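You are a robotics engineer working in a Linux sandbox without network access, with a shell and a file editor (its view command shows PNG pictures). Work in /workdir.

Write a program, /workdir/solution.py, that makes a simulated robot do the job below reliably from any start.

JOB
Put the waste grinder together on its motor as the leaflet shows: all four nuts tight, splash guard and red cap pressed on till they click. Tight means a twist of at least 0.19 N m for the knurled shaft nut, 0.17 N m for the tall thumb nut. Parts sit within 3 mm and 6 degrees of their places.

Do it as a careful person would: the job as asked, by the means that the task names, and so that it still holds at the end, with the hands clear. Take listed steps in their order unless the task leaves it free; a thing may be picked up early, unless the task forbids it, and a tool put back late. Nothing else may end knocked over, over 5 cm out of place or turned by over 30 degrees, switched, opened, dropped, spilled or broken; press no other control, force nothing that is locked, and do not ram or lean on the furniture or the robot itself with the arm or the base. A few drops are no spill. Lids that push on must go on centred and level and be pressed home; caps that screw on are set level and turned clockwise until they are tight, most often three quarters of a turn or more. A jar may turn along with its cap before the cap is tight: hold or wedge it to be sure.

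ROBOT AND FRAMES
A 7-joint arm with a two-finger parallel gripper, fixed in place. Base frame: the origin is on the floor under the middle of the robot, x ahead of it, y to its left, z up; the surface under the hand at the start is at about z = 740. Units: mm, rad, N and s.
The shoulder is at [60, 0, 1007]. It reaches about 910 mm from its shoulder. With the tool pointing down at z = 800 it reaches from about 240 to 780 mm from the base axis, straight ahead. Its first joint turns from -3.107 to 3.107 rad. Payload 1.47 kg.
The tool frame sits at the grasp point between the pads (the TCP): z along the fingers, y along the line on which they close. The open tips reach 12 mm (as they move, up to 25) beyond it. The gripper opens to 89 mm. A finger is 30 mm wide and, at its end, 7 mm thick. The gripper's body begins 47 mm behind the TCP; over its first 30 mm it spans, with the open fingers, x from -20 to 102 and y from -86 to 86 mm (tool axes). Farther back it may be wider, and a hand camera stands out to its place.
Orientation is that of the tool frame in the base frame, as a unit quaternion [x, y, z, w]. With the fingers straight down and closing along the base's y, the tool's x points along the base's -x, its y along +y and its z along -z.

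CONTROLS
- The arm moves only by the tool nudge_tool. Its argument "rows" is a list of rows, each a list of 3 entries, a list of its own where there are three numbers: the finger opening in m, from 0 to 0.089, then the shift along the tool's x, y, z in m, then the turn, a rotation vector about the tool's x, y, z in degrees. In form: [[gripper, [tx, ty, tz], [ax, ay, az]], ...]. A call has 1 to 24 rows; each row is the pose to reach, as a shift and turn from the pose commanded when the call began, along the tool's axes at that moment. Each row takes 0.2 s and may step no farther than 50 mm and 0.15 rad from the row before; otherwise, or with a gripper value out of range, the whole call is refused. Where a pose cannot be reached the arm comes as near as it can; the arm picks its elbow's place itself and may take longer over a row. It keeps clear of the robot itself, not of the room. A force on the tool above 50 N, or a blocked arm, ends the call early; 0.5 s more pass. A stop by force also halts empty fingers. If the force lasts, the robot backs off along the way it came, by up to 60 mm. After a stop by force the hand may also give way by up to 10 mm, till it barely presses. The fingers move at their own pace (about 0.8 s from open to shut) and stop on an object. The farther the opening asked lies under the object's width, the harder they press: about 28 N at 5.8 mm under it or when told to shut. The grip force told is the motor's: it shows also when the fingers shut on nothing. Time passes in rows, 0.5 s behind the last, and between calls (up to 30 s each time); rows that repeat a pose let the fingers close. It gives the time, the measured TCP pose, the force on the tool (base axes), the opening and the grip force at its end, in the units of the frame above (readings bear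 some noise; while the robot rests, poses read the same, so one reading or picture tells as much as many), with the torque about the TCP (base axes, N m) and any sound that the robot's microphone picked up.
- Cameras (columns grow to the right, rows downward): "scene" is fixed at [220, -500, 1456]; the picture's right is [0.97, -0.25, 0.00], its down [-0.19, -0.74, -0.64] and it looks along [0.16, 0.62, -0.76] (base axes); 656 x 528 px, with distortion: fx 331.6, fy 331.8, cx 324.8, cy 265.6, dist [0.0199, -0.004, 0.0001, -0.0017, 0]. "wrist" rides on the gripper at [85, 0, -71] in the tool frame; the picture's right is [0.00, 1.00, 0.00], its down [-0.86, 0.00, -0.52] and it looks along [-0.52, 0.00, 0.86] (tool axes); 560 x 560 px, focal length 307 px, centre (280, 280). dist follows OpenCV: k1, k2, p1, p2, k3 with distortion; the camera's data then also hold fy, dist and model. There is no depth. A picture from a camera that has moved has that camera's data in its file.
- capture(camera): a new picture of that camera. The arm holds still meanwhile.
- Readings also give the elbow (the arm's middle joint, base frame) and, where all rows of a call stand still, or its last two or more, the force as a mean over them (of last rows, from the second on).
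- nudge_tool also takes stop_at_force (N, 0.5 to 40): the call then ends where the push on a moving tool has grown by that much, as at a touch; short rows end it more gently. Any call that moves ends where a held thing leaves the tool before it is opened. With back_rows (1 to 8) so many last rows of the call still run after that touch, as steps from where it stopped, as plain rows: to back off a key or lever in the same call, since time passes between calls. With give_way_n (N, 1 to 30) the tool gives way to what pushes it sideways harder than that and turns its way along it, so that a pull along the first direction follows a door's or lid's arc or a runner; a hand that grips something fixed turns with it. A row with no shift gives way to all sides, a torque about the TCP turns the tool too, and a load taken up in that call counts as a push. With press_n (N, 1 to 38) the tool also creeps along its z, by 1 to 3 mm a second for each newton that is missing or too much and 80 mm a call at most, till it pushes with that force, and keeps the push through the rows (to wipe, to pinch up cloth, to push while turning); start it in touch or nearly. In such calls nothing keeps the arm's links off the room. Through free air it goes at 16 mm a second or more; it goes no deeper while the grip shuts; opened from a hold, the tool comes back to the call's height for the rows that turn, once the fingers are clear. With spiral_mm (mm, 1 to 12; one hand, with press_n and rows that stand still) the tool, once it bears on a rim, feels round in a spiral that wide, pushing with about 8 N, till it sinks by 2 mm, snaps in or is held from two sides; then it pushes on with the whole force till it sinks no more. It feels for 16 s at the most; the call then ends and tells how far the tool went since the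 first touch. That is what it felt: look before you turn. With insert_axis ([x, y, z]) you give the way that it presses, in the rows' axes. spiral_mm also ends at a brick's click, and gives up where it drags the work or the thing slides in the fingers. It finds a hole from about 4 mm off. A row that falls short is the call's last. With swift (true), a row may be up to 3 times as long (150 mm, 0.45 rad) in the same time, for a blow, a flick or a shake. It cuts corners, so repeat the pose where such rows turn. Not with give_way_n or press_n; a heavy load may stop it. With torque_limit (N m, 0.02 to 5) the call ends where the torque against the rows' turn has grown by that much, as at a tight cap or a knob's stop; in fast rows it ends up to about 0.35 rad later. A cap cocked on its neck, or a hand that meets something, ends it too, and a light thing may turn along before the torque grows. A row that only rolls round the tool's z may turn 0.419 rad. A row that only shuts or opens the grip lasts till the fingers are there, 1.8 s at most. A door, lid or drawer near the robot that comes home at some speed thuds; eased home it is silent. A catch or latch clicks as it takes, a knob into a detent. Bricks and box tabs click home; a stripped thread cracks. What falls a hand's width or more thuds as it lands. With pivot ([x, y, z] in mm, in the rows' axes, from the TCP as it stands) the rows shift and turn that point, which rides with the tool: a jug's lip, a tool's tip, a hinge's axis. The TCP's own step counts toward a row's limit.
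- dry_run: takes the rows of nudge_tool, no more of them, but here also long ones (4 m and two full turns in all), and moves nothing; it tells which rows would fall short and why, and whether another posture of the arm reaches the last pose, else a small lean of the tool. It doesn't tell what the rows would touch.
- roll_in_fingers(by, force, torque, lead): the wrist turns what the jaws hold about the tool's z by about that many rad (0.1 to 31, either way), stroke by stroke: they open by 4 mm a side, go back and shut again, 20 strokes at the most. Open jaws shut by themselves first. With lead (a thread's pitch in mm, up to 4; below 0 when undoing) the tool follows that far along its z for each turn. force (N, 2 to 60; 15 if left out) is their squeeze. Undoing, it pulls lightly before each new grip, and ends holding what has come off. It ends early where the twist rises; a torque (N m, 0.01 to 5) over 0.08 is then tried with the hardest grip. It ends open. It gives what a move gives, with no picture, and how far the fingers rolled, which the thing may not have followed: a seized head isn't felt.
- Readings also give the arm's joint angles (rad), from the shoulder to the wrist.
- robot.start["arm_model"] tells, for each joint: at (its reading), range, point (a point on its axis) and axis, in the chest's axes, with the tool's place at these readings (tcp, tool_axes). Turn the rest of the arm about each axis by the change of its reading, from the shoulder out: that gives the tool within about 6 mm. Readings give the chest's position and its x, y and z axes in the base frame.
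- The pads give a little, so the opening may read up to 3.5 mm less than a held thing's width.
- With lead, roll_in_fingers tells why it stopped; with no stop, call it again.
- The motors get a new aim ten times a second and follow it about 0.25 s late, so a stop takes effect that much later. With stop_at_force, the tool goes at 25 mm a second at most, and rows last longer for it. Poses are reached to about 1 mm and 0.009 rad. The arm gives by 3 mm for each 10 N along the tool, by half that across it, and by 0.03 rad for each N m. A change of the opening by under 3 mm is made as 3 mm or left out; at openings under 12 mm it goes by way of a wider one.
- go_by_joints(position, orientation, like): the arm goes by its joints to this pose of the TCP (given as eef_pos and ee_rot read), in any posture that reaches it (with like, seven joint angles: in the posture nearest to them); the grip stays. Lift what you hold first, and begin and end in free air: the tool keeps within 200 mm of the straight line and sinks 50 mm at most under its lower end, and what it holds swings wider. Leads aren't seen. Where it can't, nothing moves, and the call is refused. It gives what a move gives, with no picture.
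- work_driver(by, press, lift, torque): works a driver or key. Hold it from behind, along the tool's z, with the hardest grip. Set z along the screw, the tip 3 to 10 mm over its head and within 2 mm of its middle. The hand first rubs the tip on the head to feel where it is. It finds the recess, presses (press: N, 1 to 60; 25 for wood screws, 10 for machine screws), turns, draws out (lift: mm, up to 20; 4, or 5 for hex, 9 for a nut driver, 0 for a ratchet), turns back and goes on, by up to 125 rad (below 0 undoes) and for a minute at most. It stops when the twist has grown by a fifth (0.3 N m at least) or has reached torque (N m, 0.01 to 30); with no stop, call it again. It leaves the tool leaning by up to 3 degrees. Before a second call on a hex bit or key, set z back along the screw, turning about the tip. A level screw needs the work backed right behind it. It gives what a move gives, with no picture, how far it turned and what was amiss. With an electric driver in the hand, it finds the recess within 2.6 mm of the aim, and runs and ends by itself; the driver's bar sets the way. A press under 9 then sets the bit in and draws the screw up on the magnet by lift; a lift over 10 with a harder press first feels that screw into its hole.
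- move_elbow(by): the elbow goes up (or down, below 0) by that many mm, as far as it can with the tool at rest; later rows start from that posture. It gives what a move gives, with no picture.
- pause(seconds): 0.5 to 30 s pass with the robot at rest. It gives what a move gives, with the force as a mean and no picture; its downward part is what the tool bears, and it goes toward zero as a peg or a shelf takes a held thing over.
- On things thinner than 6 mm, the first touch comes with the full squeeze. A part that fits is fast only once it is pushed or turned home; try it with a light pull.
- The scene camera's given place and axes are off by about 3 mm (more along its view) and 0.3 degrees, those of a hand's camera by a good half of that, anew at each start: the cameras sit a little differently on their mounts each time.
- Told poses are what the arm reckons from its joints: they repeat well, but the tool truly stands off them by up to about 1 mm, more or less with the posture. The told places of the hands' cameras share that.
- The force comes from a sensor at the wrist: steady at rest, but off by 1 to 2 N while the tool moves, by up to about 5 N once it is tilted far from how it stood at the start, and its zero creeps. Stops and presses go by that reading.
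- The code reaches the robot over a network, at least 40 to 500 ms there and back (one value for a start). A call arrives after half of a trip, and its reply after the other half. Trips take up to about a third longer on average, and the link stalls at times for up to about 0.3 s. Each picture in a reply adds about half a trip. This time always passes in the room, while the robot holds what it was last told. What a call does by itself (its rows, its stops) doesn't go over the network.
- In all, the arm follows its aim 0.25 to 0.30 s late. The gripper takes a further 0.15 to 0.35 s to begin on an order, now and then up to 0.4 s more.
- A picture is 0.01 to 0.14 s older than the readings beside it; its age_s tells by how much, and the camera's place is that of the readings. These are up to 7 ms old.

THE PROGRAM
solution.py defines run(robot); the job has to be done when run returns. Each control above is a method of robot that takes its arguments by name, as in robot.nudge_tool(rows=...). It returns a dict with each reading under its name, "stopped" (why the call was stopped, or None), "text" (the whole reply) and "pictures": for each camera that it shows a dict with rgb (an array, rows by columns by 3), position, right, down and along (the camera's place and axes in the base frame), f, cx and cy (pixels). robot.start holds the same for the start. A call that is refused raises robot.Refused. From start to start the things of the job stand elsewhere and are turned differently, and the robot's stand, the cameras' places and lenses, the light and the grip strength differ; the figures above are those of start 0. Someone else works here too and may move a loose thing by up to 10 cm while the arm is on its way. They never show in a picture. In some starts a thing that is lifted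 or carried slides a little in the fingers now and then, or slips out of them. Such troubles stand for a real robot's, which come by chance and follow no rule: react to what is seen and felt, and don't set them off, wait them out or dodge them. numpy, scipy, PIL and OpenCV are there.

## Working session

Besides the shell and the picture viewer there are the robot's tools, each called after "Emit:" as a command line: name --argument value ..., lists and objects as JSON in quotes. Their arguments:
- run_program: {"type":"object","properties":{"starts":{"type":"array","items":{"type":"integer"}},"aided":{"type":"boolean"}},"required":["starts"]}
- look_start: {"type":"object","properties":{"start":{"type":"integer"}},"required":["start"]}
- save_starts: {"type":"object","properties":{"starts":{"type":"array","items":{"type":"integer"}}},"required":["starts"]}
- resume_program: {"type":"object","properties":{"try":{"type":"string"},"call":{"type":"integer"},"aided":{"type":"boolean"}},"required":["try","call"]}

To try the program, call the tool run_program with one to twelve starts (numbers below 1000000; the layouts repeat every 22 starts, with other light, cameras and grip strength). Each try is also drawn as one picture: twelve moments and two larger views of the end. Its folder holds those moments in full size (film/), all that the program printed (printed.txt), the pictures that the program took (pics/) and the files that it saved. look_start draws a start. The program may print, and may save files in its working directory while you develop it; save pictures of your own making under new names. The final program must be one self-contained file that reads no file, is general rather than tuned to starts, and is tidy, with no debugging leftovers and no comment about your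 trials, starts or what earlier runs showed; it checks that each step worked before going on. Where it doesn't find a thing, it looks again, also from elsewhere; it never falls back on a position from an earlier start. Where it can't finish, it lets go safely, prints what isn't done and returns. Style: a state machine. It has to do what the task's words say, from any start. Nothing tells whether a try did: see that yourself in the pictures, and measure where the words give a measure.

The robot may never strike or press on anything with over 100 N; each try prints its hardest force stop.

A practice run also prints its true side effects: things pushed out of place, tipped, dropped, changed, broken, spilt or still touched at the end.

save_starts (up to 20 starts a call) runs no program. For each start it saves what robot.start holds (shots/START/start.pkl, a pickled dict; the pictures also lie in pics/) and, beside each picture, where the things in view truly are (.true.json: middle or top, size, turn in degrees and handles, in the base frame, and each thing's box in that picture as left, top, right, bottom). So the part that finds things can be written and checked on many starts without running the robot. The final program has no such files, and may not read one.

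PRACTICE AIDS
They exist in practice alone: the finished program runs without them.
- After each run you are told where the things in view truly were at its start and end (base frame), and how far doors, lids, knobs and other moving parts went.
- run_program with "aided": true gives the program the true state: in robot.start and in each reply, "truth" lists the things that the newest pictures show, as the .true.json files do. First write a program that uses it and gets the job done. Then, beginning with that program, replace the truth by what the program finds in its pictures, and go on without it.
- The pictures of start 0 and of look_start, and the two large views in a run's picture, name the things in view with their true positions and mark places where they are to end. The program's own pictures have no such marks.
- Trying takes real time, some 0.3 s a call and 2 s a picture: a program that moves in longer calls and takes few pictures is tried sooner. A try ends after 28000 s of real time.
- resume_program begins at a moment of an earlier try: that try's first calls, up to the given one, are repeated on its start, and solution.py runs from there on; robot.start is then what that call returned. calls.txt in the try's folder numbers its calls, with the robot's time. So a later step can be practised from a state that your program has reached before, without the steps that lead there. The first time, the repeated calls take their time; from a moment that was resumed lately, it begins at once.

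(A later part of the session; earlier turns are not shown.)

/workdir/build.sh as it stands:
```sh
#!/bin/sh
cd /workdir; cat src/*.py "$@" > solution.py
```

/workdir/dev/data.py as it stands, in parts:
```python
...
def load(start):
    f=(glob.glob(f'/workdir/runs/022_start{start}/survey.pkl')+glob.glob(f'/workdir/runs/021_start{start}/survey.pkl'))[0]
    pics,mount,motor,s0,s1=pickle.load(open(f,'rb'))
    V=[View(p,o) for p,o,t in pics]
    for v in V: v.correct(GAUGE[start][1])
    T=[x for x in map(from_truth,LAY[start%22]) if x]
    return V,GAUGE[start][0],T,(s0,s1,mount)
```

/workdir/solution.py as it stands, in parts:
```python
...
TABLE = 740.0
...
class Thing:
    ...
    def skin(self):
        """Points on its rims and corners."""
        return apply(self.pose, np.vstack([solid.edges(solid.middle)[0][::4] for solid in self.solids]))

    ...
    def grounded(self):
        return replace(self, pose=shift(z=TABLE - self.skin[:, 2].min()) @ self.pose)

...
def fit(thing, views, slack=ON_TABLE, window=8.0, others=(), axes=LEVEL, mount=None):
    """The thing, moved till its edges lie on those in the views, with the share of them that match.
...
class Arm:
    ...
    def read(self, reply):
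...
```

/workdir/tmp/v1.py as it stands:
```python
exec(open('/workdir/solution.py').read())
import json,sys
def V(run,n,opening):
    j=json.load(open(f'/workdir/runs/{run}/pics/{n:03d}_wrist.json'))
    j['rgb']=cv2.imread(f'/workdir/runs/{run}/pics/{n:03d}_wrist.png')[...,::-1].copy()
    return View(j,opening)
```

```bash
cd /workdir && for x in $(ls -dt runs/* | head -40); do echo "$x $(stat -c '%w | %y' $x | sed 's/\.[0-9]* +0000//g')"; done; sed -n 1385,1442p solution.py
```

```text
runs/047_start202 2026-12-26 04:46:56 | 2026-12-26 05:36:54
runs/047_start197 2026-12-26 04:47:43 | 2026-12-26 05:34:28
runs/047_start191 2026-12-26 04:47:41 | 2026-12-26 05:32:48
runs/047_start207 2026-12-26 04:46:08 | 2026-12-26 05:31:17
runs/047_start198 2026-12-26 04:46:11 | 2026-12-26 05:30:06
runs/047_start192 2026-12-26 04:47:41 | 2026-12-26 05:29:57
runs/047_start195 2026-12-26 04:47:38 | 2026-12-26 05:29:00
runs/047_start196 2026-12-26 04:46:10 | 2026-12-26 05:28:28
runs/047_start194 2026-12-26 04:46:11 | 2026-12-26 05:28:06
runs/047_start201 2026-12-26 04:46:52 | 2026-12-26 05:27:57
runs/047_start200 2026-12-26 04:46:56 | 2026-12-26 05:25:41
runs/047_start193 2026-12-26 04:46:58 | 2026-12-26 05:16:34
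runs/046_start179 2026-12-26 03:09:37 | 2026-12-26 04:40:13
runs/046_start180 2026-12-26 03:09:05 | 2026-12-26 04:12:38
runs/046_start174 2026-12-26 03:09:06 | 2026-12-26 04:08:35
runs/046_start190 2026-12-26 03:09:33 | 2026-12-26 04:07:48
runs/046_start178 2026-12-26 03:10:06 | 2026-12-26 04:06:14
runs/046_start182 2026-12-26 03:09:05 | 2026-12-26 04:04:46
runs/046_start185 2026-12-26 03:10:07 | 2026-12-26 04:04:03
runs/046_start173 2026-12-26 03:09:34 | 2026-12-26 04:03:55
runs/046_start171 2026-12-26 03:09:36 | 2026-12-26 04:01:01
runs/046_start188 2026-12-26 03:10:12 | 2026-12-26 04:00:48
runs/046_start183 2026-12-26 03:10:08 | 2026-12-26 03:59:06
runs/046_start170 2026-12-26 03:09:06 | 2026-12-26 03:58:17
runs/045_start199 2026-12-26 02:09:23 | 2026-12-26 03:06:54
runs/045_start175 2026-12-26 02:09:21 | 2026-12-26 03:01:59
runs/045_start169 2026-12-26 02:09:22 | 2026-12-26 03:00:16
runs/045_start187 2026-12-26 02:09:03 | 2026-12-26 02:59:37
runs/045_start176 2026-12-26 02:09:41 | 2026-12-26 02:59:13
runs/045_start184 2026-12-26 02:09:03 | 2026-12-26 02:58:15
runs/045_start203 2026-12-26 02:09:02 | 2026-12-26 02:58:06
runs/045_start166 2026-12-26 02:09:03 | 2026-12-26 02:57:07
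runs/045_start168 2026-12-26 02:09:43 | 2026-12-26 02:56:49
runs/045_start172 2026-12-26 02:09:42 | 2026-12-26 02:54:12
runs/045_start186 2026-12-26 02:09:20 | 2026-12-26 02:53:07
runs/045_start189 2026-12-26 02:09:40 | 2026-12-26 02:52:06
runs/044_start2 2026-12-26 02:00:32 | 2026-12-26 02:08:18
runs/044_start20 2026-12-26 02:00:32 | 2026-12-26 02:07:42
runs/044_start0 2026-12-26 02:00:30 | 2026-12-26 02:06:36
runs/044_start5 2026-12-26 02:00:56 | 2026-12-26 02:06:33

    def vacant(self, thing, mounted=False):
        """Whether the thing would lie on the bench, and not in a known one; if `mounted`, not in one of its kind."""
        middle = thing.bounds[0][None]
        x, y, _ = apply(inv(self.bench), middle)[0]
        others = [other for other in self.loose + self.built if other.kind == thing.kind or not mounted]
        if thing.overturned and min(other.distance(thing.skin).min() for other in others) < -2:
            return False
        return -262 < x < 320 and -385 < y < 330 and all(
            other.distance(middle)[0] > 4.5 * (other.kind == "thumb nut") for other in others)

    def discover(self, views, middle, reach):
        """Adds what is lacking and shows in the views: on the table, on a peg or where a stray part was to go."""
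        known = list(self.loose)
        for kind in filter(self.lacking, STOCK):
            looks = [LOOKS[kind]] + [look for look in FALLEN if look.kind == kind and kind in self.handled]
            found = [thing for look in looks for thing in candidates(
                views, look, middle, reach, self.lacking(kind) + 3, self.obstacles, self.vacant)]
            if kind == "thumb nut":
                pegs = [peg for thing in self.loose if thing.kind == "holder" for peg in thing.pose @ PEGS]
                stood = [refit(Thing(kind, peg), views, self.obstacles, 3) for peg in pegs]
                found += [each for each in stood if each.score > FOUND and painted(each, views, NUT_PAINTS)]
            strays = [refit(thing, views, self.obstacles) for thing in self.strays if thing.kind == kind]
            found += [each for each in strays if each.score > min(FOUND, LOOKS[kind].score)]
            for thing in sorted(found, key=lambda each: -each.score):
                if self.lacking(kind) and self.vacant(thing, thing in strays):
                    thing.doubtful = kind in self.handled and kind in (*ROLLERS, *MOUTHS) and thing not in strays
                    self.loose.append(thing)
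        for thing in self.loose:
            if thing.reclining and thing not in known:
                thing.pose = refit(thing, views, self.others(thing)).pose

    def gone(self, thing, views):
        """Whether the views show the thing's place well, and the thing isn't there."""
        views = [view for view in views if view.sample(view.free, view.project(thing.skin)).mean() > 0.8]
        if not views:
            return False
        seen = refit(thing, views, self.others(thing))
        shown = seen.seen > 0.6 * sum(len(view.edges_of(seen)[0]) for view in views)
        return shown and (seen.score < GONE or np.linalg.norm(seen.bounds[0] - thing.bounds[0]) > 9)

    def refresh(self, views, middle, reach):
        """Forgets what is gone and finds what is lacking round a place; tells whether all has stayed as it was."""
        before = self.loose
        self.loose = [thing for thing in before
                      if np.abs(thing.bounds[0] - middle).max() > reach or not self.gone(thing, views)]
        self.discover(views, middle, reach)
        return self.loose == before

    def sight(self, thing, views):
        """The thing as the views show it; a thumb nut that matches poorly may have rolled a little way."""
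        look, others = LOOKS[thing.kind], self.others(thing)
        fits = [refit(thing, views, others, 8)]
        if thing.reclining and fits[0].score < look.score:
            fits += candidates(views, look, thing.bounds[0], 30, 3, others)
        return max(fits, key=lambda each: each.score)

    def look_closely(self, thing):
```

```bash
cd /workdir && ls -t dev tmp | head -30; f=$(ls -t dev/*.py tmp/*.py | grep -v solution_ | head -2); for x in $f; do echo "== $x"; cat $x | head -60; done; grep -n "dataclass\|replace" solution.py | head
```

```text
tmp:
o_solution.py.txt
o_solution_047.py.txt
v9.py
v8.py
e3.py
a.png
e2.py
src_047
s191.pkl
v7.py
solution_047.py
v6.py
e1.py
v5.py
v4.py
v3.py
v2.py
v1.py
b.png
solution_046.py
leaflet.png
src_045
w5.py
o0.txt
o1.txt
w4.py
src_043
u8.py
w3.py
== tmp/v9.py
import sys
ver,run,bench,yaw,truth=sys.argv[1],sys.argv[2],eval(sys.argv[3]),float(sys.argv[4]),eval(sys.argv[5])
exec(open('/workdir/tmp/v1.py').read().replace('/workdir/solution.py',ver))
import glob,os; run=sys.argv[2]
cv2.setNumThreads(1)
np.set_printoptions(precision=1,suppress=True,linewidth=170)
ns=sorted(int(os.path.basename(f).split('_')[0]) for f in glob.glob(f'/workdir/runs/{run}/pics/*_wrist.png'))
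motor,mount=gauge_motor([V(run,n,89) for n in ns[5:8]],shift(*bench,TABLE)@rz(math.radians(yaw)))
vs=[V(run,n,89) for n in ns[8:17]]
for v in vs: v.correct(mount)
class R: start=dict(eef_pos=[0,0,0],ee_rot=[0,1,0,0],contact_force=[0,0,0],moment=[0,0,0],opening=80,grasp_force=0,stopped=None,**{'joint angles':[0]*7})
J=Job(R); J.bench=motor.pose; J.room=[Thing('room',motor.pose)]; J.built=[motor]
for k in ('hopper','plate','ring','guard','seal','cap','shaft nut','spacer'): STOCK.pop(k)
J.refresh(vs,(J.bench@shift(30,-30))[:3,3],440)
d=lambda t:f"{(t.pose@shift(z=26.8))[:3,3]} tilt {math.degrees(tilt_of(t.pose)):.0f} sc {t.score:.2f} lean {t.leaning}"
nuts=[t for t in J.loose if t.kind=='thumb nut']
print(ver[-12:],run,'truth',truth,'|',' ; '.join(map(d,nuts)))
nut=min(nuts,key=lambda t:np.linalg.norm(t.bounds[0]-truth))
near=[V(run,n,36) for n in ns[17:19]]
for v in near: v.correct(mount)
s=J.sight(nut,near); print('    near',d(s),'off',round(moved_by(nut,s),1)); nut.pose=s.pose
m=J.way_aside(nut); print('    plan',m and round(m.cost,1))
== tmp/v8.py
exec(open('/workdir/tmp/v1.py').read())
import pickle
np.set_printoptions(precision=2,suppress=True,linewidth=170)
run='047_start191'
loose,room,mp,mount=pickle.load(open('/workdir/tmp/s191.pkl','rb'))
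class R: start=dict(eef_pos=[0,0,0],ee_rot=[0,1,0,0],contact_force=[0,0,0],moment=[0,0,0],opening=80,grasp_force=0,stopped=None,**{'joint angles':[0]*7})
J=Job(R); J.bench=mp; J.room=[Thing(*x) for x in room]; J.built=[Thing('motor',mp)]; J.loose=[Thing(*x) for x in loose]
nut=J.loose[5]; start=nut.pose
def show(n,t): print(n,t.bounds[0].round(1),round(t.score,2),round(math.degrees(tilt_of(t.pose)),1),round(math.degrees(t.heading),1),t.leaning,'low',round(t.skin[:,2].min()-TABLE,1),'holder gap',J.loose[4].distance(t.skin).min().round(1))
if __name__=='__main__':
  for seq in ([(52,55)],[(658,660),(664,666),(670,672),(677,679)],[(708,711),(736,738),(742,745),(749,751)],[(775,778),(782,784),(788,790)]):
    nut.pose=start
    for pair in seq:
        vs=[V(run,n,36) for n in pair]
        for v in vs: v.correct(mount)
        s=J.sight(nut,vs); show(pair,s); print("   off",moved_by(nut,s).round(1))
        nut.pose=s.pose

7:from dataclasses import dataclass, field, replace
253:@dataclass(eq=False)
311:        return replace(self, pose=self.pose @ shift(z=self.solids[0].high) @ rx(math.pi))
314:        return replace(self, pose=shift(z=TABLE - self.skin[:, 2].min()) @ self.pose)
320:        return replace(self, pose=foot @ tipped(self.kind, tilt))
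470:    moved, seat = replace(thing, score=0.0, seen=0), np.zeros(6) if mount is None else untwist(mount)
517:@dataclass
969:@dataclass
1016:        hold = replace(hold, width=min(hold.width, 2 * tube.radius), level=tube.high / 2, bite=min(7, height - 1.2))
1027:        return [(replace(hold, gap=10, slant=slant, cost=3 * slant), circle(180), {hold.aside, -hold.aside}, leans)
```

```bash
cd /workdir && cp solution.py tmp/solution_047b.py && f=$(grep -l "adrift" src/*.py) && python3 - "$f" <<'E'
import sys
p=sys.argv[1]; s=open(p).read()
old='''        adrift = fits and abs(nut.skin[:, 2].min() - TABLE) > 0.7
        fits.append(fit(nut.grounded(), views, window=3, others=others) if adrift else nut)
'''
new='''        if fits and abs(nut.skin[:, 2].min() - TABLE) > 0.7:
            settled = fit(nut.grounded(), views, window=3, others=others)
            nut = replace(settled, score=max(settled.score, nut.score))
        fits.append(nut)
'''
assert old in s
open(p,'w').write(s.replace(old,new))
E
./build.sh; diff tmp/solution_047.py solution.py; cat tmp/o_solution.py.txt; echo; cat tmp/o_solution_047.py.txt; time python3 tmp/v8.py; for r in 047_start202 047_start191 046_start180 045_start189 045_start169; do echo $r; head -c 1500 runs/$r/printed.txt | head -5; done; history | tail
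```

```text
662c662,666
<         fits.append(fit(guess, views, (20, 20, 1, 1e-4, 0.1, 0.3) if fits else ON_TABLE, 5, others, axes))
---
>         nut = fit(guess, views, (20, 20, 1, 1e-4, 0.1, 0.3) if fits else ON_TABLE, 5, others, axes)
>         if fits and abs(nut.skin[:, 2].min() - TABLE) > 0.7:
>             settled = fit(nut.grounded(), views, window=3, others=others)
>             nut = replace(settled, score=max(settled.score, nut.score))
>         fits.append(nut)
1808c1812
<         return self.grip if off < (3 if seen.leaning else 5) else self.plan
---
>         return self.grip if off < (min(2 + self.tries, 6) if seen.leaning else 5) else self.plan
/solution.py 047_start202 truth (374, 216, 760) | [348.2 289.6 750.7] tilt 82 sc 0.62 lean False ; [479.5 -63.  750.7] tilt 82 sc 0.62 lean False ; [371.6 219.5 750.7] tilt 82 sc 0.52 lean False
    near [373.4 217.3 759.7] tilt 108 sc 0.59 lean True off 22.2
    plan -0.1
/solution.py 045_start189 truth (417, 139, 755) | [415.  137.9 755.3] tilt 71 sc 0.69 lean True ; [644.7 161.5 750.7] tilt 82 sc 0.67 lean False ; [308.6 179.3 750.7] tilt 82 sc 0.66 lean False
    near [416.1 138.5 755.6] tilt 70 sc 0.65 lean True off 1.6
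    plan -1.3
/solution.py 045_start169 truth (139, -447, 755) | [ 139.6 -445.8  754.1] tilt 95 sc 0.73 lean True ; [ 299.9 -485.   750.7] tilt 82 sc 0.72 lean False ; [  67.8 -549.2  750.7] tilt 82 sc 0.65 lean False
    near [ 138.9 -447.2  754.1] tilt 95 sc 0.64 lean True off 1.9
    plan -1.6
/solution.py 046_start180 truth (374, 216, 760) | [348.6 288.2 750.7] tilt 82 sc 0.63 lean False ; [372.8 215.7 758.9] tilt 106 sc 0.58 lean True ; [479.5 -64.9 750.7] tilt 82 sc 0.58 lean False
    near [373.7 216.  760.2] tilt 110 sc 0.59 lean True off 3.7
    plan 1.2

ution_047.py 047_start202 truth (374, 216, 760) | [348.2 289.6 750.7] tilt 82 sc 0.62 lean False ; [479.5 -63.  750.7] tilt 82 sc 0.62 lean False ; [372.6 217.4 759.7] tilt 105 sc 0.59 lean True
    near [373.6 218.3 755.6] tilt 108 sc 0.65 lean True off 5.6
    plan 7.8
ution_047.py 045_start189 truth (417, 139, 755) | [415.4 138.1 756.1] tilt 71 sc 0.70 lean True ; [644.7 161.5 750.7] tilt 82 sc 0.67 lean False ; [308.6 179.3 750.7] tilt 82 sc 0.66 lean False
    near [415.8 137.4 752.6] tilt 71 sc 0.70 lean True off 3.9
    plan -0.3
ution_047.py 045_start169 truth (139, -447, 755) | [ 139.6 -445.8  754.1] tilt 95 sc 0.73 lean True ; [ 299.9 -485.   750.7] tilt 82 sc 0.72 lean False ; [  67.8 -549.2  750.7] tilt 82 sc 0.65 lean False
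    near [ 138.6 -446.5  751.3] tilt 95 sc 0.70 lean True off 3.3
    plan 8.8
ution_047.py 046_start180 truth (374, 216, 760) | [348.6 288.2 750.7] tilt 82 sc 0.63 lean False ; [372.8 215.7 758.9] tilt 106 sc 0.58 lean True ; [479.5 -64.9 750.7] tilt 82 sc 0.58 lean False
    near [373.9 216.3 758.3] tilt 110 sc 0.60 lean True off 2.8
    plan 1.6
(52, 55) [ 135.6 -442.4  754.6] 0.75 98.5 124.4 True low -0.0 holder gap 2.8
   off 3.8
(658, 660) [ 135.4 -441.4  753. ] 0.73 93.7 124.7 True low -0.0 holder gap -0.3
   off 2.7
(664, 666) [ 135.5 -442.8  754.2] 0.69 96.4 124.4 True low 0.2 holder gap 2.5
   off 3.2
(670, 672) [ 135.4 -441.4  753. ] 0.71 93.6 125.0 True low -0.0 holder gap -0.3
   off 3.3
(677, 679) [ 136.5 -443.3  754.1] 0.75 96.7 123.9 True low -0.0 holder gap 1.8
   off 3.8
(708, 711) [ 135.3 -441.4  752.9] 0.74 93.1 124.9 True low -0.0 holder gap -0.8
   off 3.0
(736, 738) [ 135.5 -441.3  753.2] 0.73 94.1 124.6 True low -0.0 holder gap 0.1
   off 0.9
(742, 745) [ 135.6 -442.8  753.6] 0.71 95.3 124.2 True low 0.0 holder gap 1.2
   off 2.0
(749, 751) [ 135.3 -441.4  753. ] 0.74 93.6 124.2 True low -0.0 holder gap -0.4
   off 2.2
(775, 778) [ 135.6 -441.1  752.8] 0.75 93.0 125.5 True low 0.0 holder gap -0.9
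   off 2.9
(782, 784) [ 135.3 -441.   753. ] 0.75 93.4 124.6 True low -0.0 holder gap -0.5
   off 0.9
(788, 790) [ 135.8 -439.9  753.1] 0.75 93.7 122.1 True low 0.0 holder gap -0.3
   off 2.2
047_start202
Trouble: stopped while lifting: stopped in row 8: the held thing left the tool; the commanded pose is now the measured one
Trouble: stopped on the way: stopped in row 1: the held thing left the tool; the commanded pose is now the measured one
The grinder is together.
047_start191
Trouble: no way to take the thumb nut
Trouble: no way to take the thumb nut
Trouble: no way to take the thumb nut
Trouble: no way to take the thumb nut
Trouble: no way to take the thumb nut
046_start180
The grinder is together.
045_start189
The grinder is together.
045_start169
Trouble: the lug is not in the fingers
The grinder is together.
real	0m2.831s
user	0m2.968s
sys	0m0.060s
```

```bash
cd /workdir && ls runs/047_start202 | head; grep -rh "v9.py" /tmp/bash_jobs.*/*/cmd* 2>/dev/null | tail -3; python3 -m pyflakes solution.py 2>&1 | head; python3 -c "import ast;ast.parse(open('solution.py').read())"; awk 'length>120' solution.py | wc -l; ls shots | head -30 | tr '\n' ' '; python3 - <<'E'
import json,glob
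for s in (4,):
    for f in glob.glob(f'/workdir/shots/{s}/pics/*scene*.true.json')+glob.glob(f'/workdir/shots/{s}/*scene*.true.json'):
        t=json.load(open(f)); print(str(t)[:900])
E
```

```text
calls.txt
film
film.png
pics
printed.txt
solution.py
python3.13: No module named pyflakes
0
0 1 10 11 12 13 14 15 16 17 18 19 2 20 21 22 23 24 25 26 27 28 29 3 30 31 32 33 34 35 {'time_s': 0.0, 'things': [{'name': 'shaft seal', 'centre': [286.0, 419.0, 744.0], 'size': [30.0, 30.0, 9.0], 'yaw': -50.0, 'tilt': 0, 'foot_top_z': [740.0, 749.0], 'box': [309, 258, 317, 264]}, {'name': 'shaft spacer', 'centre': [338.0, 148.0, 745.0], 'size': [22.0, 22.0, 10.0], 'yaw': -109.0, 'tilt': 0, 'foot_top_z': [740.0, 750.0], 'box': [334, 309, 341, 316]}, {'name': 'spinning plate', 'centre': [470.0, 66.0, 748.0], 'size': [104.0, 104.0, 17.0], 'yaw': 0.0, 'tilt': 0, 'foot_top_z': [740.0, 757.0], 'box': [367, 316, 403, 345]}, {'name': 'swivel lug', 'centre': [372.0, 210.0, 746.0], 'size': [25.0, 16.0, 11.0], 'yaw': -81.0, 'tilt': 0, 'foot_top_z': [740.0, 751.0], 'box': [342, 294, 347, 301]}, {'name': 'swivel lug', 'centre': [377.0, 389.0, 746.0], 'size': [25.0, 16.0, 11.0], 'yaw': 74.0, 'tilt': 0, 'foot_top_z': [740.0, 751.0], 'box': [335, 261, 340, 267]}, {'name': 'grind ring', '
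```

```bash
cd /workdir && python3 - <<'E'
import json,glob
f=(glob.glob('/workdir/shots/4/pics/*scene*.true.json')+glob.glob('/workdir/shots/4/*scene*.true.json'))[0]
for t in json.load(open(f))['things']: print(t['name'],t.get('centre'),t.get('yaw'))
E
cat tmp/v1.py | head -30; cat dev/*motor*truth* 2>/dev/null | head -5
```

```text
shaft seal [286.0, 419.0, 744.0] -50.0
shaft spacer [338.0, 148.0, 745.0] -109.0
spinning plate [470.0, 66.0, 748.0] 0.0
swivel lug [372.0, 210.0, 746.0] -81.0
swivel lug [377.0, 389.0, 746.0] 74.0
grind ring [608.0, -37.0, 760.0] -105.0
grinder hopper [596.0, 462.0, 781.0] 5.0
knurled shaft nut [267.0, 51.0, 748.0] 97.0
tall thumb nut [350.0, 289.0, 750.0] 28.0
tall thumb nut [374.0, 216.0, 760.0] 87.0
tall thumb nut [481.0, -65.0, 751.0] -39.0
splash guard [398.0, 486.0, 748.0] -62.0
inlet cap [632.0, 192.0, 749.0] -29.0
exec(open('/workdir/solution.py').read())
import json,sys
def V(run,n,opening):
    j=json.load(open(f'/workdir/runs/{run}/pics/{n:03d}_wrist.json'))
    j['rgb']=cv2.imread(f'/workdir/runs/{run}/pics/{n:03d}_wrist.png')[...,::-1].copy()
    return View(j,opening)
```

Emit:
run_program --starts '[204,205,206,208,209,211,213,223,224,235]' --aided false

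```text
start 204: the program ran to its end; ended at 1335 s after 758 calls; force stops 0; side effects: none; picture: runs/048_start204/film.png
truly, at the start (base frame, mm): shaft seal middle [560.0, -83.0, 744.0], turned -76.0 degrees; shaft spacer middle [755.0, 69.0, 745.0], turned -79.0 degrees; spinning plate middle [529.0, -201.0, 748.0], turned 72.0 degrees; swivel lug middle [410.0, 4.0, 746.0], turned -16.0 degrees; swivel lug middle [426.0, -277.0, 746.0], turned 151.0 degrees; grind ring middle [709.0, -227.0, 760.0], turned -18.0 degrees; grinder hopper middle [664.0, 261.0, 781.0], turned -86.0 degrees; knurled shaft nut middle [395.0, 63.0, 748.0], turned 68.0 degrees; tall thumb nut middle [495.0, 32.0, 750.0], turned 154.0 degrees; tall thumb nut middle [461.0, 163.0, 751.0], turned 144.0 degrees; tall thumb nut middle [382.0, -181.0, 750.0], turned -58.0 degrees; splash guard middle [477.0, 308.0, 748.0], turned 75.0 degrees; inlet cap middle [412.0, 143.0, 749.0], turned -6.0 degrees; grinder motor middle [607.0, 50.0, 814.0], turned -90.0 degrees; nut holder middle [430.0, -175.0, 751.0], turned -90.0 degrees
truly, at the end (base frame, mm): spinning plate middle [593.0, 51.0, 870.0], turned 91.0 degrees; swivel lug middle [592.0, 89.0, 870.0], turned 90.0 degrees; swivel lug middle [593.0, 14.0, 870.0], turned -87.0 degrees; grinder hopper middle [601.0, 51.0, 896.0], turned -90.0 degrees; knurled shaft nut middle [593.0, 51.0, 886.0], turned 129.0 degrees; tall thumb nut middle [565.0, -27.0, 888.0], turned -3.0 degrees; tall thumb nut middle [675.0, 51.0, 888.0], turned -6.0 degrees; tall thumb nut middle [564.0, 128.0, 888.0], turned -90.0 degrees; splash guard middle [594.0, 51.0, 935.0], turned 61.0 degrees; inlet cap middle [528.0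, 51.0, 923.0], turned -35.0 degrees; grinder motor middle [607.0, 51.0, 814.0], turned -90.0 degrees; nut holder middle [430.0, -175.0, 751.0], turned -90.0 degrees; leaflet middle [915.0, 7.0, 873.0], turned -87.0 degrees
Trouble: stopped on the way: stopped in row 5: the held thing left the tool; the commanded pose is now the measured one
Trouble: stopped while lifting: stopped in row 5: the held thing left the tool; the commanded pose is now the measured one
The grinder is together.

start 205: the program ran to its end; ended at 1355 s after 805 calls; force stops 0; side effects: none; picture: runs/048_start205/film.png
truly, at the start (base frame, mm): shaft seal middle [379.0, 483.0, 744.0], turned 13.0 degrees; shaft spacer middle [263.0, 548.0, 745.0], turned 106.0 degrees; spinning plate middle [474.0, 40.0, 748.0], turned -178.0 degrees; swivel lug middle [378.0, 72.0, 746.0], turned 66.0 degrees; swivel lug middle [505.0, 137.0, 746.0], turned -35.0 degrees; grind ring middle [611.0, 159.0, 760.0], turned 179.0 degrees; grinder hopper middle [552.0, 587.0, 781.0], turned -26.0 degrees; knurled shaft nut middle [325.0, 274.0, 748.0], turned 147.0 degrees; tall thumb nut middle [330.0, 22.0, 750.0], turned 114.0 degrees; tall thumb nut middle [357.0, 376.0, 750.0], turned -114.0 degrees; tall thumb nut middle [385.0, 135.0, 751.0], turned -153.0 degrees; splash guard middle [354.0, 592.0, 748.0], turned -179.0 degrees; inlet cap middle [616.0, 318.0, 749.0], turned 128.0 degrees
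truly, at the end (base frame, mm): spinning plate middle [493.0, 350.0, 870.0], turned -90.0 degrees; swivel lug middle [493.0, 388.0, 870.0], turned 92.0 degrees; grind ring middle [493.0, 349.0, 863.0], turned -122.0 degrees; grinder hopper middle [501.0, 351.0, 896.0], turned -90.0 degrees; knurled shaft nut middle [493.0, 350.0, 886.0], turned 45.0 degrees; tall thumb nut middle [575.0, 350.0, 888.0], turned 26.0 degrees; tall thumb nut middle [465.0, 427.0, 888.0], turned -33.0 degrees; tall thumb nut middle [465.0, 273.0, 888.0], turned -1.0 degrees; splash guard middle [494.0, 351.0, 935.0], turned 166.0 degrees; inlet cap middle [428.0, 351.0, 923.0], turned 173.0 degrees; grinder motor middle [508.0, 350.0, 814.0], turned -90.0 degrees; nut holder middle [328.0, 125.0, 751.0], turned -90.0 degrees; leaflet middle [822.0, 326.0, 873.0], turned -86.0 degrees
The grinder is together.

start 206: the program ran to its end; ended at 961 s after 632 calls; force stops 0; side effects: none; picture: runs/048_start206/film.png
truly, at the start (base frame, mm): shaft seal middle [291.0, 169.0, 744.0], turned 142.0 degrees; shaft spacer middle [463.0, 238.0, 745.0], turned -89.0 degrees; spinning plate middle [462.0, -286.0, 748.0], turned 7.0 degrees; swivel lug middle [452.0, 170.0, 746.0], turned -25.0 degrees; swivel lug middle [359.0, -97.0, 746.0], turned -51.0 degrees; grind ring middle [600.0, -197.0, 760.0], turned 178.0 degrees; grinder hopper middle [585.0, 232.0, 781.0], turned 1.0 degrees; knurled shaft nut middle [398.0, 75.0, 748.0], turned -100.0 degrees; tall thumb nut middle [300.0, -7.0, 750.0], turned 143.0 degrees; tall thumb nut middle [342.0, -325.0, 750.0], turned 151.0 degrees; tall thumb nut middle [479.0, -176.0, 750.0], turned -177.0 degrees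; splash guard middle [350.0, 272.0, 748.0], turned 179.0 degrees; inlet cap middle [327.0, 109.0, 749.0], turned -99.0 degrees; grinder motor middle [507.0, 0.0, 814.0], turned -90.0 degrees
truly, at the end (base frame, mm): shaft seal middle [291.0, 169.0, 744.0], turned 142.0 degrees; shaft spacer middle [463.0, 238.0, 745.0], turned -89.0 degrees; spinning plate middle [462.0, -286.0, 748.0], turned 7.0 degrees; swivel lug middle [452.0, 170.0, 746.0], turned -25.0 degrees; swivel lug middle [359.0, -97.0, 746.0], turned -51.0 degrees; grind ring middle [600.0, -197.0, 760.0], turned 178.0 degrees; grinder hopper middle [585.0, 232.0, 781.0], turned 1.0 degrees; knurled shaft nut middle [398.0, 75.0, 748.0], turned -100.0 degrees; tall thumb nut middle [300.0, -7.0, 750.0], turned 143.0 degrees; tall thumb nut middle [342.0, -325.0, 750.0], turned 151.0 degrees; tall thumb nut middle [479.0, -176.0, 750.0], turned -177.0 degrees; splash guard middle [350.0, 272.0, 748.0], turned 179.0 degrees; inlet cap middle [327.0, 109.0, 749.0], turned -99.0 degrees; grinder motor middle [507.0, 0.0, 814.0], turned -90.0 degrees; nut holder middle [328.0, -225.0, 751.0], turned -90.0 degrees
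Trouble: no seal is to be seen
Trouble: no seal is to be seen
Trouble: no seal is to be seen
Trouble: no seal is to be seen
Trouble: no seal is to be seen
Trouble: no seal is to be seen
Trouble: no seal is to be seen
Trouble: no seal is to be seen
Trouble: no seal is to be seen
Trouble: no seal is to be seen
Trouble: no seal is to be seen
Trouble: no seal is to be seen
Trouble: no seal is to be seen
Trouble: no seal is to be seen
Trouble: no seal is to be seen
Not done: seal, spacer, plate, lug, lug, shaft nut, ring, hopper, thumb nut, thumb nut, thumb nut, guard, cap

start 208: the program ran to its end; ended at 1882 s after 891 calls; force stops 0; side effects: none; picture: runs/048_start208/film.png
truly, at the start (base frame, mm): shaft seal middle [168.0, 366.0, 744.0], turned -18.0 degrees; shaft spacer middle [270.0, 349.0, 745.0], turned -36.0 degrees; spinning plate middle [524.0, 175.0, 748.0], turned -31.0 degrees; swivel lug middle [275.0, 288.0, 746.0], turned -113.0 degrees; swivel lug middle [276.0, 435.0, 746.0], turned 128.0 degrees; grind ring middle [607.0, 290.0, 760.0], turned 133.0 degrees; grinder hopper middle [333.0, 560.0, 781.0], turned -49.0 degrees; knurled shaft nut middle [409.0, 210.0, 748.0], turned 96.0 degrees; tall thumb nut middle [599.0, 53.0, 750.0], turned -120.0 degrees; tall thumb nut middle [367.0, 124.0, 750.0], turned -76.0 degrees; tall thumb nut middle [350.0, 227.0, 751.0], turned 151.0 degrees; splash guard middle [81.0, 439.0, 748.0], turned 18.0 degrees; inlet cap middle [538.0, 429.0, 749.0], turned 61.0 degrees; grinder motor middle [430.0, 359.0, 814.0], turned -45.0 degrees
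truly, at the end (base frame, mm): spinning plate middle [419.0, 349.0, 870.0], turned -43.0 degrees; swivel lug middle [392.0, 375.0, 870.0], turned 138.0 degrees; swivel lug middle [447.0, 324.0, 870.0], turned -43.0 degrees; grinder hopper middle [423.0, 354.0, 896.0], turned -45.0 degrees; knurled shaft nut middle [419.0, 349.0, 886.0], turned 98.0 degrees; tall thumb nut middle [478.0, 407.0, 888.0], turned 148.0 degrees; tall thumb nut middle [345.0, 384.0, 888.0], turned -140.0 degrees; tall thumb nut middle [454.0, 274.0, 888.0], turned 15.0 degrees; splash guard middle [418.0, 349.0, 935.0], turned 77.0 degrees; inlet cap middle [371.0, 303.0, 923.0], turned -44.0 degrees; grinder motor middle [430.0, 359.0, 814.0], turned -45.0 degrees; nut holder middle [462.0, 73.0, 751.0], turned -45.0 degrees; leaflet middle [724.0, 501.0, 873.0], turned -46.0 degrees
Trouble: stopped on the way: stopped in row 5: the held thing left the tool; the commanded pose is now the measured one
Trouble: stopped on the way: stopped in row 1: the held thing left the tool; the commanded pose is now the measured one
Trouble: stopped while lifting: stopped in row 3: the held thing left the tool; the commanded pose is now the measured one
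Trouble: the thumb nut met something on its way down
The grinder is together.

start 209: the program ran to its end; ended at 1384 s after 771 calls; force stops 0; side effects: none; picture: runs/048_start209/film.png
truly, at the start (base frame, mm): shaft seal middle [321.0, 437.0, 744.0], turned 25.0 degrees; shaft spacer middle [500.0, 460.0, 745.0], turned -158.0 degrees; spinning plate middle [537.0, 351.0, 748.0], turned 39.0 degrees; swivel lug middle [168.0, 492.0, 746.0], turned -10.0 degrees; swivel lug middle [545.0, 177.0, 746.0], turned -65.0 degrees; grind ring middle [655.0, 487.0, 760.0], turned -35.0 degrees; grinder hopper middle [321.0, 768.0, 781.0], turned -160.0 degrees; knurled shaft nut middle [281.0, 539.0, 748.0], turned 123.0 degrees; tall thumb nut middle [216.0, 540.0, 750.0], turned -52.0 degrees; tall thumb nut middle [586.0, 248.0, 750.0], turned 146.0 degrees; tall thumb nut middle [362.0, 337.0, 751.0], turned -73.0 degrees; splash guard middle [120.0, 627.0, 748.0], turned -43.0 degrees; inlet cap middle [229.0, 480.0, 749.0], turned 112.0 degrees
truly, at the end (base frame, mm): spinning plate middle [419.0, 560.0, 870.0], turned 136.0 degrees; swivel lug middle [446.0, 534.0, 870.0], turned -45.0 degrees; swivel lug middle [393.0, 586.0, 870.0], turned 136.0 degrees; grinder hopper middle [424.0, 567.0, 896.0], turned -46.0 degrees; knurled shaft nut middle [419.0, 561.0, 886.0], turned 78.0 degrees; tall thumb nut middle [345.0, 596.0, 888.0], turned -170.0 degrees; tall thumb nut middle [453.0, 486.0, 888.0], turned -124.0 degrees; tall thumb nut middle [478.0, 618.0, 888.0], turned -98.0 degrees; splash guard middle [419.0, 562.0, 935.0], turned -89.0 degrees; inlet cap middle [372.0, 515.0, 923.0], turned 81.0 degrees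; grinder motor middle [429.0, 571.0, 814.0], turned -45.0 degrees; nut holder middle [462.0, 285.0, 751.0], turned -45.0 degrees; leaflet middle [654.0, 792.0, 873.0], turned -45.0 degrees
The grinder is together.

start 211: the program ran to its end; ended at 1156 s after 718 calls; force stops 0; side effects: none; picture: runs/048_start211/film.png
truly, at the start (base frame, mm): shaft seal middle [380.0, 240.0, 744.0], turned 148.0 degrees; shaft spacer middle [323.0, 230.0, 745.0], turned 30.0 degrees; spinning plate middle [501.0, 204.0, 748.0], turned -45.0 degrees; swivel lug middle [253.0, 330.0, 746.0], turned 40.0 degrees; swivel lug middle [303.0, 284.0, 746.0], turned 120.0 degrees; grind ring middle [616.0, 307.0, 760.0], turned 170.0 degrees; grinder hopper middle [287.0, 587.0, 781.0], turned -43.0 degrees; knurled shaft nut middle [537.0, 86.0, 748.0], turned 72.0 degrees; tall thumb nut middle [417.0, 139.0, 755.0], turned 72.0 degrees; tall thumb nut middle [646.0, 162.0, 751.0], turned 168.0 degrees; tall thumb nut middle [310.0, 180.0, 751.0], turned 99.0 degrees; splash guard middle [163.0, 410.0, 748.0], turned -27.0 degrees; inlet cap middle [234.0, 276.0, 749.0], turned -65.0 degrees; nut holder middle [419.0, 94.0, 751.0], turned -32.0 degrees
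truly, at the end (base frame, mm): spinning plate middle [384.0, 384.0, 870.0], turned -46.0 degrees; swivel lug middle [357.0, 411.0, 870.0], turned 134.0 degrees; swivel lug middle [409.0, 358.0, 870.0], turned -47.0 degrees; grinder hopper middle [389.0, 390.0, 896.0], turned -45.0 degrees; knurled shaft nut middle [384.0, 384.0, 886.0], turned 143.0 degrees; tall thumb nut middle [442.0, 442.0, 888.0], turned 55.0 degrees; tall thumb nut middle [418.0, 310.0, 888.0], turned -18.0 degrees; tall thumb nut middle [310.0, 419.0, 888.0], turned -2.0 degrees; splash guard middle [384.0, 384.0, 935.0], turned -45.0 degrees; inlet cap middle [337.0, 338.0, 923.0], turned -95.0 degrees; grinder motor middle [394.0, 394.0, 814.0], turned -45.0 degrees; nut holder middle [419.0, 94.0, 751.0], turned -32.0 degrees; leaflet middle [524.0, 657.0, 873.0], turned -48.0 degrees
Trouble: the fingers met something by the thumb nut
The grinder is together.

start 213: the program ran to its end; ended at 1504 s after 852 calls; force stops 0; side effects: none; picture: runs/048_start213/film.png
truly, at the start (base frame, mm): shaft seal middle [351.0, -280.0, 744.0], turned -56.0 degrees; shaft spacer middle [33.0, -491.0, 745.0], turned -114.0 degrees; spinning plate middle [190.0, -595.0, 748.0], turned -84.0 degrees; swivel lug middle [304.0, -382.0, 746.0], turned 66.0 degrees; swivel lug middle [337.0, -334.0, 746.0], turned 121.0 degrees; grind ring middle [370.0, -635.0, 760.0], turned -147.0 degrees; grinder hopper middle [624.0, -332.0, 781.0], turned -124.0 degrees; knurled shaft nut middle [284.0, -245.0, 748.0], turned 153.0 degrees; tall thumb nut middle [139.0, -447.0, 755.0], turned 127.0 degrees; tall thumb nut middle [68.0, -550.0, 751.0], turned -150.0 degrees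; tall thumb nut middle [300.0, -486.0, 750.0], turned 91.0 degrees; splash guard middle [453.0, -154.0, 748.0], turned 63.0 degrees; inlet cap middle [523.0, -83.0, 749.0], turned 121.0 degrees; grinder motor middle [429.0, -430.0, 814.0], turned -135.0 degrees; nut holder middle [164.0, -441.0, 751.0], turned -120.0 degrees
truly, at the end (base frame, mm): spinning plate middle [419.0, -420.0, 870.0], turned -137.0 degrees; swivel lug middle [391.0, -445.0, 870.0], turned -139.0 degrees; swivel lug middle [446.0, -394.0, 870.0], turned 45.0 degrees; grind ring middle [420.0, -420.0, 863.0], turned -162.0 degrees; grinder hopper middle [425.0, -425.0, 896.0], turned -135.0 degrees; knurled shaft nut middle [419.0, -420.0, 886.0], turned 46.0 degrees; tall thumb nut middle [454.0, -345.0, 888.0], turned 87.0 degrees; tall thumb nut middle [477.0, -478.0, 888.0], turned 166.0 degrees; tall thumb nut middle [345.0, -454.0, 888.0], turned -79.0 degrees; splash guard middle [420.0, -420.0, 935.0], turned 16.0 degrees; inlet cap middle [373.0, -374.0, 923.0], turned -148.0 degrees; grinder motor middle [430.0, -430.0, 814.0], turned -135.0 degrees; nut holder middle [164.0, -441.0, 751.0], turned -120.0 degrees; leaflet middle [589.0, -689.0, 873.0], turned -137.0 degrees
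The grinder is together.

start 223: the program ran to its end; ended at 1341 s after 764 calls; force stops 0; side effects: none; picture: runs/048_start223/film.png
truly, at the start (base frame, mm): shaft seal middle [310.0, 183.0, 744.0], turned -11.0 degrees; shaft spacer middle [321.0, 279.0, 745.0], turned 95.0 degrees; spinning plate middle [444.0, -57.0, 748.0], turned -91.0 degrees; swivel lug middle [290.0, 379.0, 746.0], turned -95.0 degrees; swivel lug middle [369.0, 199.0, 746.0], turned 8.0 degrees; grind ring middle [608.0, -79.0, 760.0], turned -113.0 degrees; grinder hopper middle [577.0, 396.0, 781.0], turned -78.0 degrees; knurled shaft nut middle [621.0, 33.0, 748.0], turned -59.0 degrees; tall thumb nut middle [328.0, 67.0, 750.0], turned -168.0 degrees; tall thumb nut middle [342.0, -206.0, 750.0], turned 168.0 degrees; tall thumb nut middle [260.0, -202.0, 750.0], turned -99.0 degrees; splash guard middle [379.0, 403.0, 748.0], turned 39.0 degrees; inlet cap middle [363.0, 18.0, 749.0], turned 8.0 degrees; nut holder middle [328.0, -75.0, 751.0], turned -90.0 degrees; inlet elbow middle [455.0, -270.0, 755.0], turned -90.0 degrees; housing seal middle [333.0, -275.0, 743.0], turned -90.0 degrees
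truly, at the end (base frame, mm): spinning plate middle [494.0, 151.0, 870.0], turned -88.0 degrees; swivel lug middle [492.0, 188.0, 870.0], turned 95.0 degrees; swivel lug middle [495.0, 113.0, 870.0], turned -92.0 degrees; grinder hopper middle [502.0, 150.0, 896.0], turned -90.0 degrees; knurled shaft nut middle [494.0, 150.0, 886.0], turned -103.0 degrees; tall thumb nut middle [466.0, 73.0, 888.0], turned 71.0 degrees; tall thumb nut middle [576.0, 150.0, 888.0], turned -4.0 degrees; tall thumb nut middle [465.0, 227.0, 888.0], turned 133.0 degrees; splash guard middle [494.0, 150.0, 935.0], turned 40.0 degrees; inlet cap middle [428.0, 150.0, 923.0], turned -66.0 degrees; grinder motor middle [508.0, 150.0, 814.0], turned -90.0 degrees; nut holder middle [328.0, -75.0, 751.0], turned -90.0 degrees; leaflet middle [800.0, 225.0, 873.0], turned -93.0 degrees
The grinder is together.

start 224: the program ran to its end; ended at 1460 s after 827 calls; force stops 0; side effects: none; picture: runs/048_start224/film.png
truly, at the start (base frame, mm): shaft seal middle [286.0, 419.0, 744.0], turned -50.0 degrees; shaft spacer middle [338.0, 148.0, 745.0], turned -109.0 degrees; spinning plate middle [470.0, 66.0, 748.0], turned 0.0 degrees; swivel lug middle [372.0, 210.0, 746.0], turned -81.0 degrees; swivel lug middle [377.0, 389.0, 746.0], turned 74.0 degrees; grind ring middle [608.0, -37.0, 760.0], turned -105.0 degrees; grinder hopper middle [596.0, 462.0, 781.0], turned 5.0 degrees; knurled shaft nut middle [267.0, 51.0, 748.0], turned 97.0 degrees; tall thumb nut middle [350.0, 289.0, 750.0], turned 28.0 degrees; tall thumb nut middle [374.0, 216.0, 760.0], turned 87.0 degrees; tall thumb nut middle [481.0, -65.0, 751.0], turned -39.0 degrees; splash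 guard middle [398.0, 486.0, 748.0], turned -62.0 degrees; inlet cap middle [632.0, 192.0, 749.0], turned -29.0 degrees; nut holder middle [328.0, 25.0, 751.0], turned -90.0 degrees; inlet elbow middle [455.0, -170.0, 755.0], turned -90.0 degrees; resin cartridge middle [573.0, -165.0, 795.0], turned -90.0 degrees
truly, at the end (base frame, mm): spinning plate middle [493.0, 251.0, 870.0], turned 88.0 degrees; swivel lug middle [492.0, 213.0, 870.0], turned -92.0 degrees; swivel lug middle [495.0, 288.0, 870.0], turned 90.0 degrees; grinder hopper middle [501.0, 251.0, 896.0], turned -90.0 degrees; knurled shaft nut middle [493.0, 250.0, 886.0], turned 170.0 degrees; tall thumb nut middle [466.0, 328.0, 888.0], turned 70.0 degrees; tall thumb nut middle [575.0, 250.0, 888.0], turned -62.0 degrees; tall thumb nut middle [464.0, 174.0, 888.0], turned 88.0 degrees; splash guard middle [494.0, 251.0, 935.0], turned -76.0 degrees; inlet cap middle [428.0, 251.0, 923.0], turned -29.0 degrees; grinder motor middle [508.0, 250.0, 814.0], turned -90.0 degrees; nut holder middle [328.0, 25.0, 751.0], turned -90.0 degrees; leaflet middle [824.0, 285.0, 873.0], turned -93.0 degrees
The grinder is together.

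start 235: the program ran to its end; ended at 1378 s after 849 calls; force stops 0; side effects: none; picture: runs/048_start235/film.png
truly, at the start (base frame, mm): shaft seal middle [351.0, -280.0, 744.0], turned -56.0 degrees; shaft spacer middle [33.0, -491.0, 745.0], turned -114.0 degrees; spinning plate middle [190.0, -595.0, 748.0], turned -84.0 degrees; swivel lug middle [304.0, -382.0, 746.0], turned 66.0 degrees; swivel lug middle [337.0, -334.0, 746.0], turned 121.0 degrees; grind ring middle [370.0, -635.0, 760.0], turned -147.0 degrees; grinder hopper middle [624.0, -332.0, 781.0], turned -124.0 degrees; knurled shaft nut middle [284.0, -245.0, 748.0], turned 153.0 degrees; tall thumb nut middle [139.0, -447.0, 755.0], turned 127.0 degrees; tall thumb nut middle [68.0, -550.0, 751.0], turned -150.0 degrees; tall thumb nut middle [300.0, -486.0, 750.0], turned 91.0 degrees; splash guard middle [453.0, -154.0, 748.0], turned 63.0 degrees; inlet cap middle [523.0, -83.0, 749.0], turned 121.0 degrees; housing seal middle [6.0, -607.0, 743.0], turned -135.0 degrees; nut holder middle [164.0, -441.0, 751.0], turned -120.0 degrees; inlet elbow middle [95.0, -690.0, 755.0], turned -135.0 degrees
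truly, at the end (base frame, mm): spinning plate middle [419.0, -420.0, 870.0], turned -135.0 degrees; swivel lug middle [392.0, -446.0, 870.0], turned -138.0 degrees; grind ring middle [420.0, -420.0, 863.0], turned -162.0 degrees; grinder hopper middle [424.0, -425.0, 896.0], turned -135.0 degrees; knurled shaft nut middle [419.0, -420.0, 886.0], turned 50.0 degrees; tall thumb nut middle [477.0, -478.0, 888.0], turned -87.0 degrees; tall thumb nut middle [454.0, -345.0, 888.0], turned 89.0 degrees; tall thumb nut middle [345.0, -454.0, 888.0], turned -78.0 degrees; splash guard middle [419.0, -420.0, 935.0], turned 16.0 degrees; inlet cap middle [372.0, -373.0, 923.0], turned -150.0 degrees; grinder motor middle [429.0, -430.0, 814.0], turned -135.0 degrees; nut holder middle [164.0, -441.0, 751.0], turned -120.0 degrees; leaflet middle [589.0, -689.0, 873.0], turned -137.0 degrees
The grinder is together.
```

```bash
cd /workdir && cmp solution.py runs/048_start206/solution.py && echo same; grep -n "open(\|imwrite\|truth\|pickle" solution.py | head -5; ls runs/048_start206/pics | wc -l; ls runs/048_start206/pics | head -24 | tr '\n' ' '
```

```text
same
594
000_scene.json 000_scene.png 000_wrist.json 000_wrist.png 003_wrist.json 003_wrist.png 006_wrist.json 006_wrist.png 009_wrist.json 009_wrist.png 011_wrist.json 011_wrist.png 014_wrist.json 014_wrist.png 016_wrist.json 016_wrist.png 019_wrist.json 019_wrist.png 022_wrist.json 022_wrist.png 024_wrist.json 024_wrist.png 026_wrist.json 026_wrist.png 
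```

View /workdir/runs/048_start206/film.png

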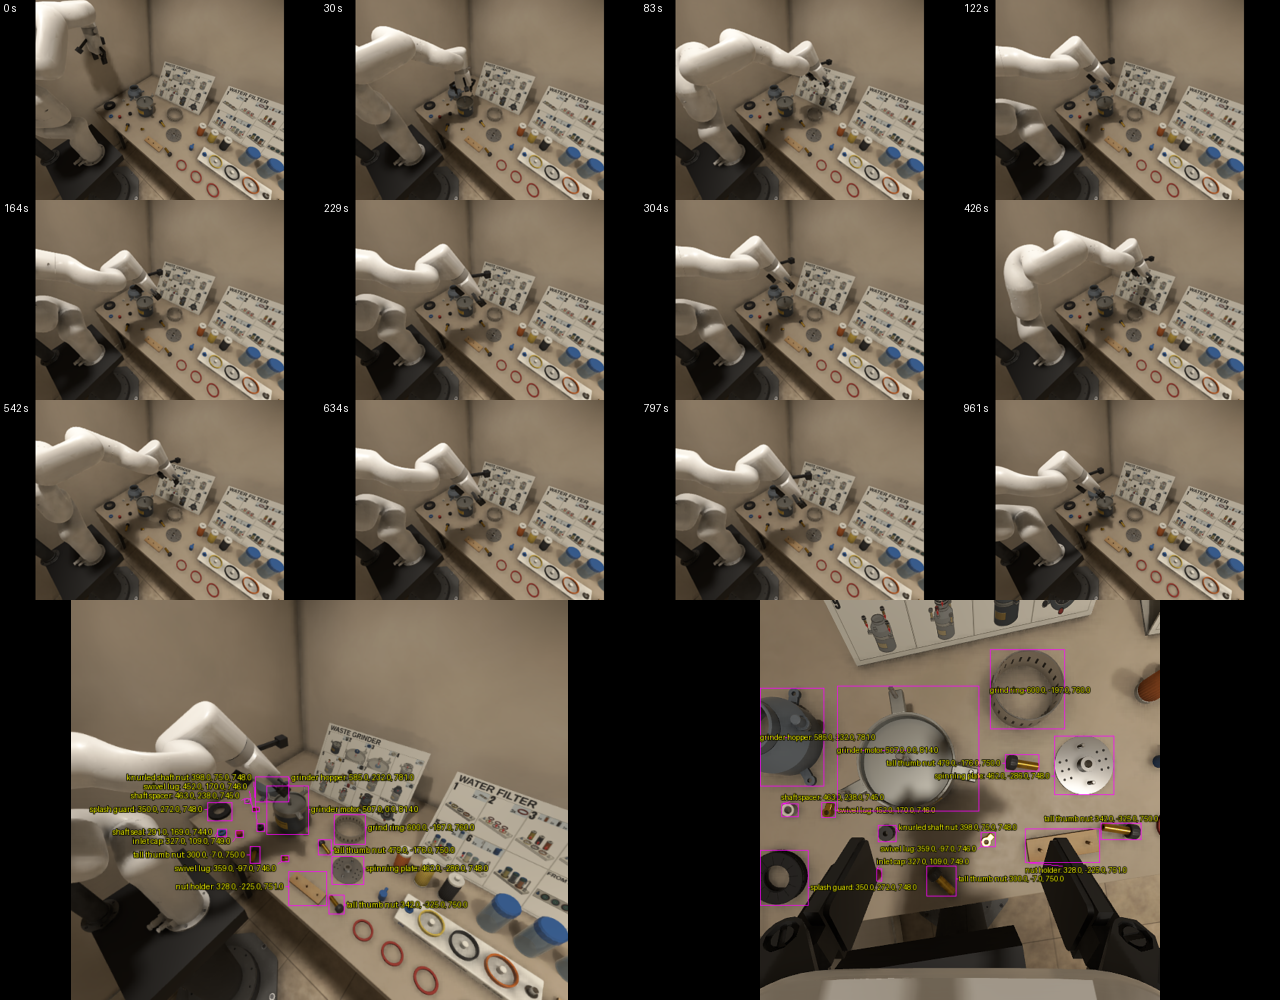

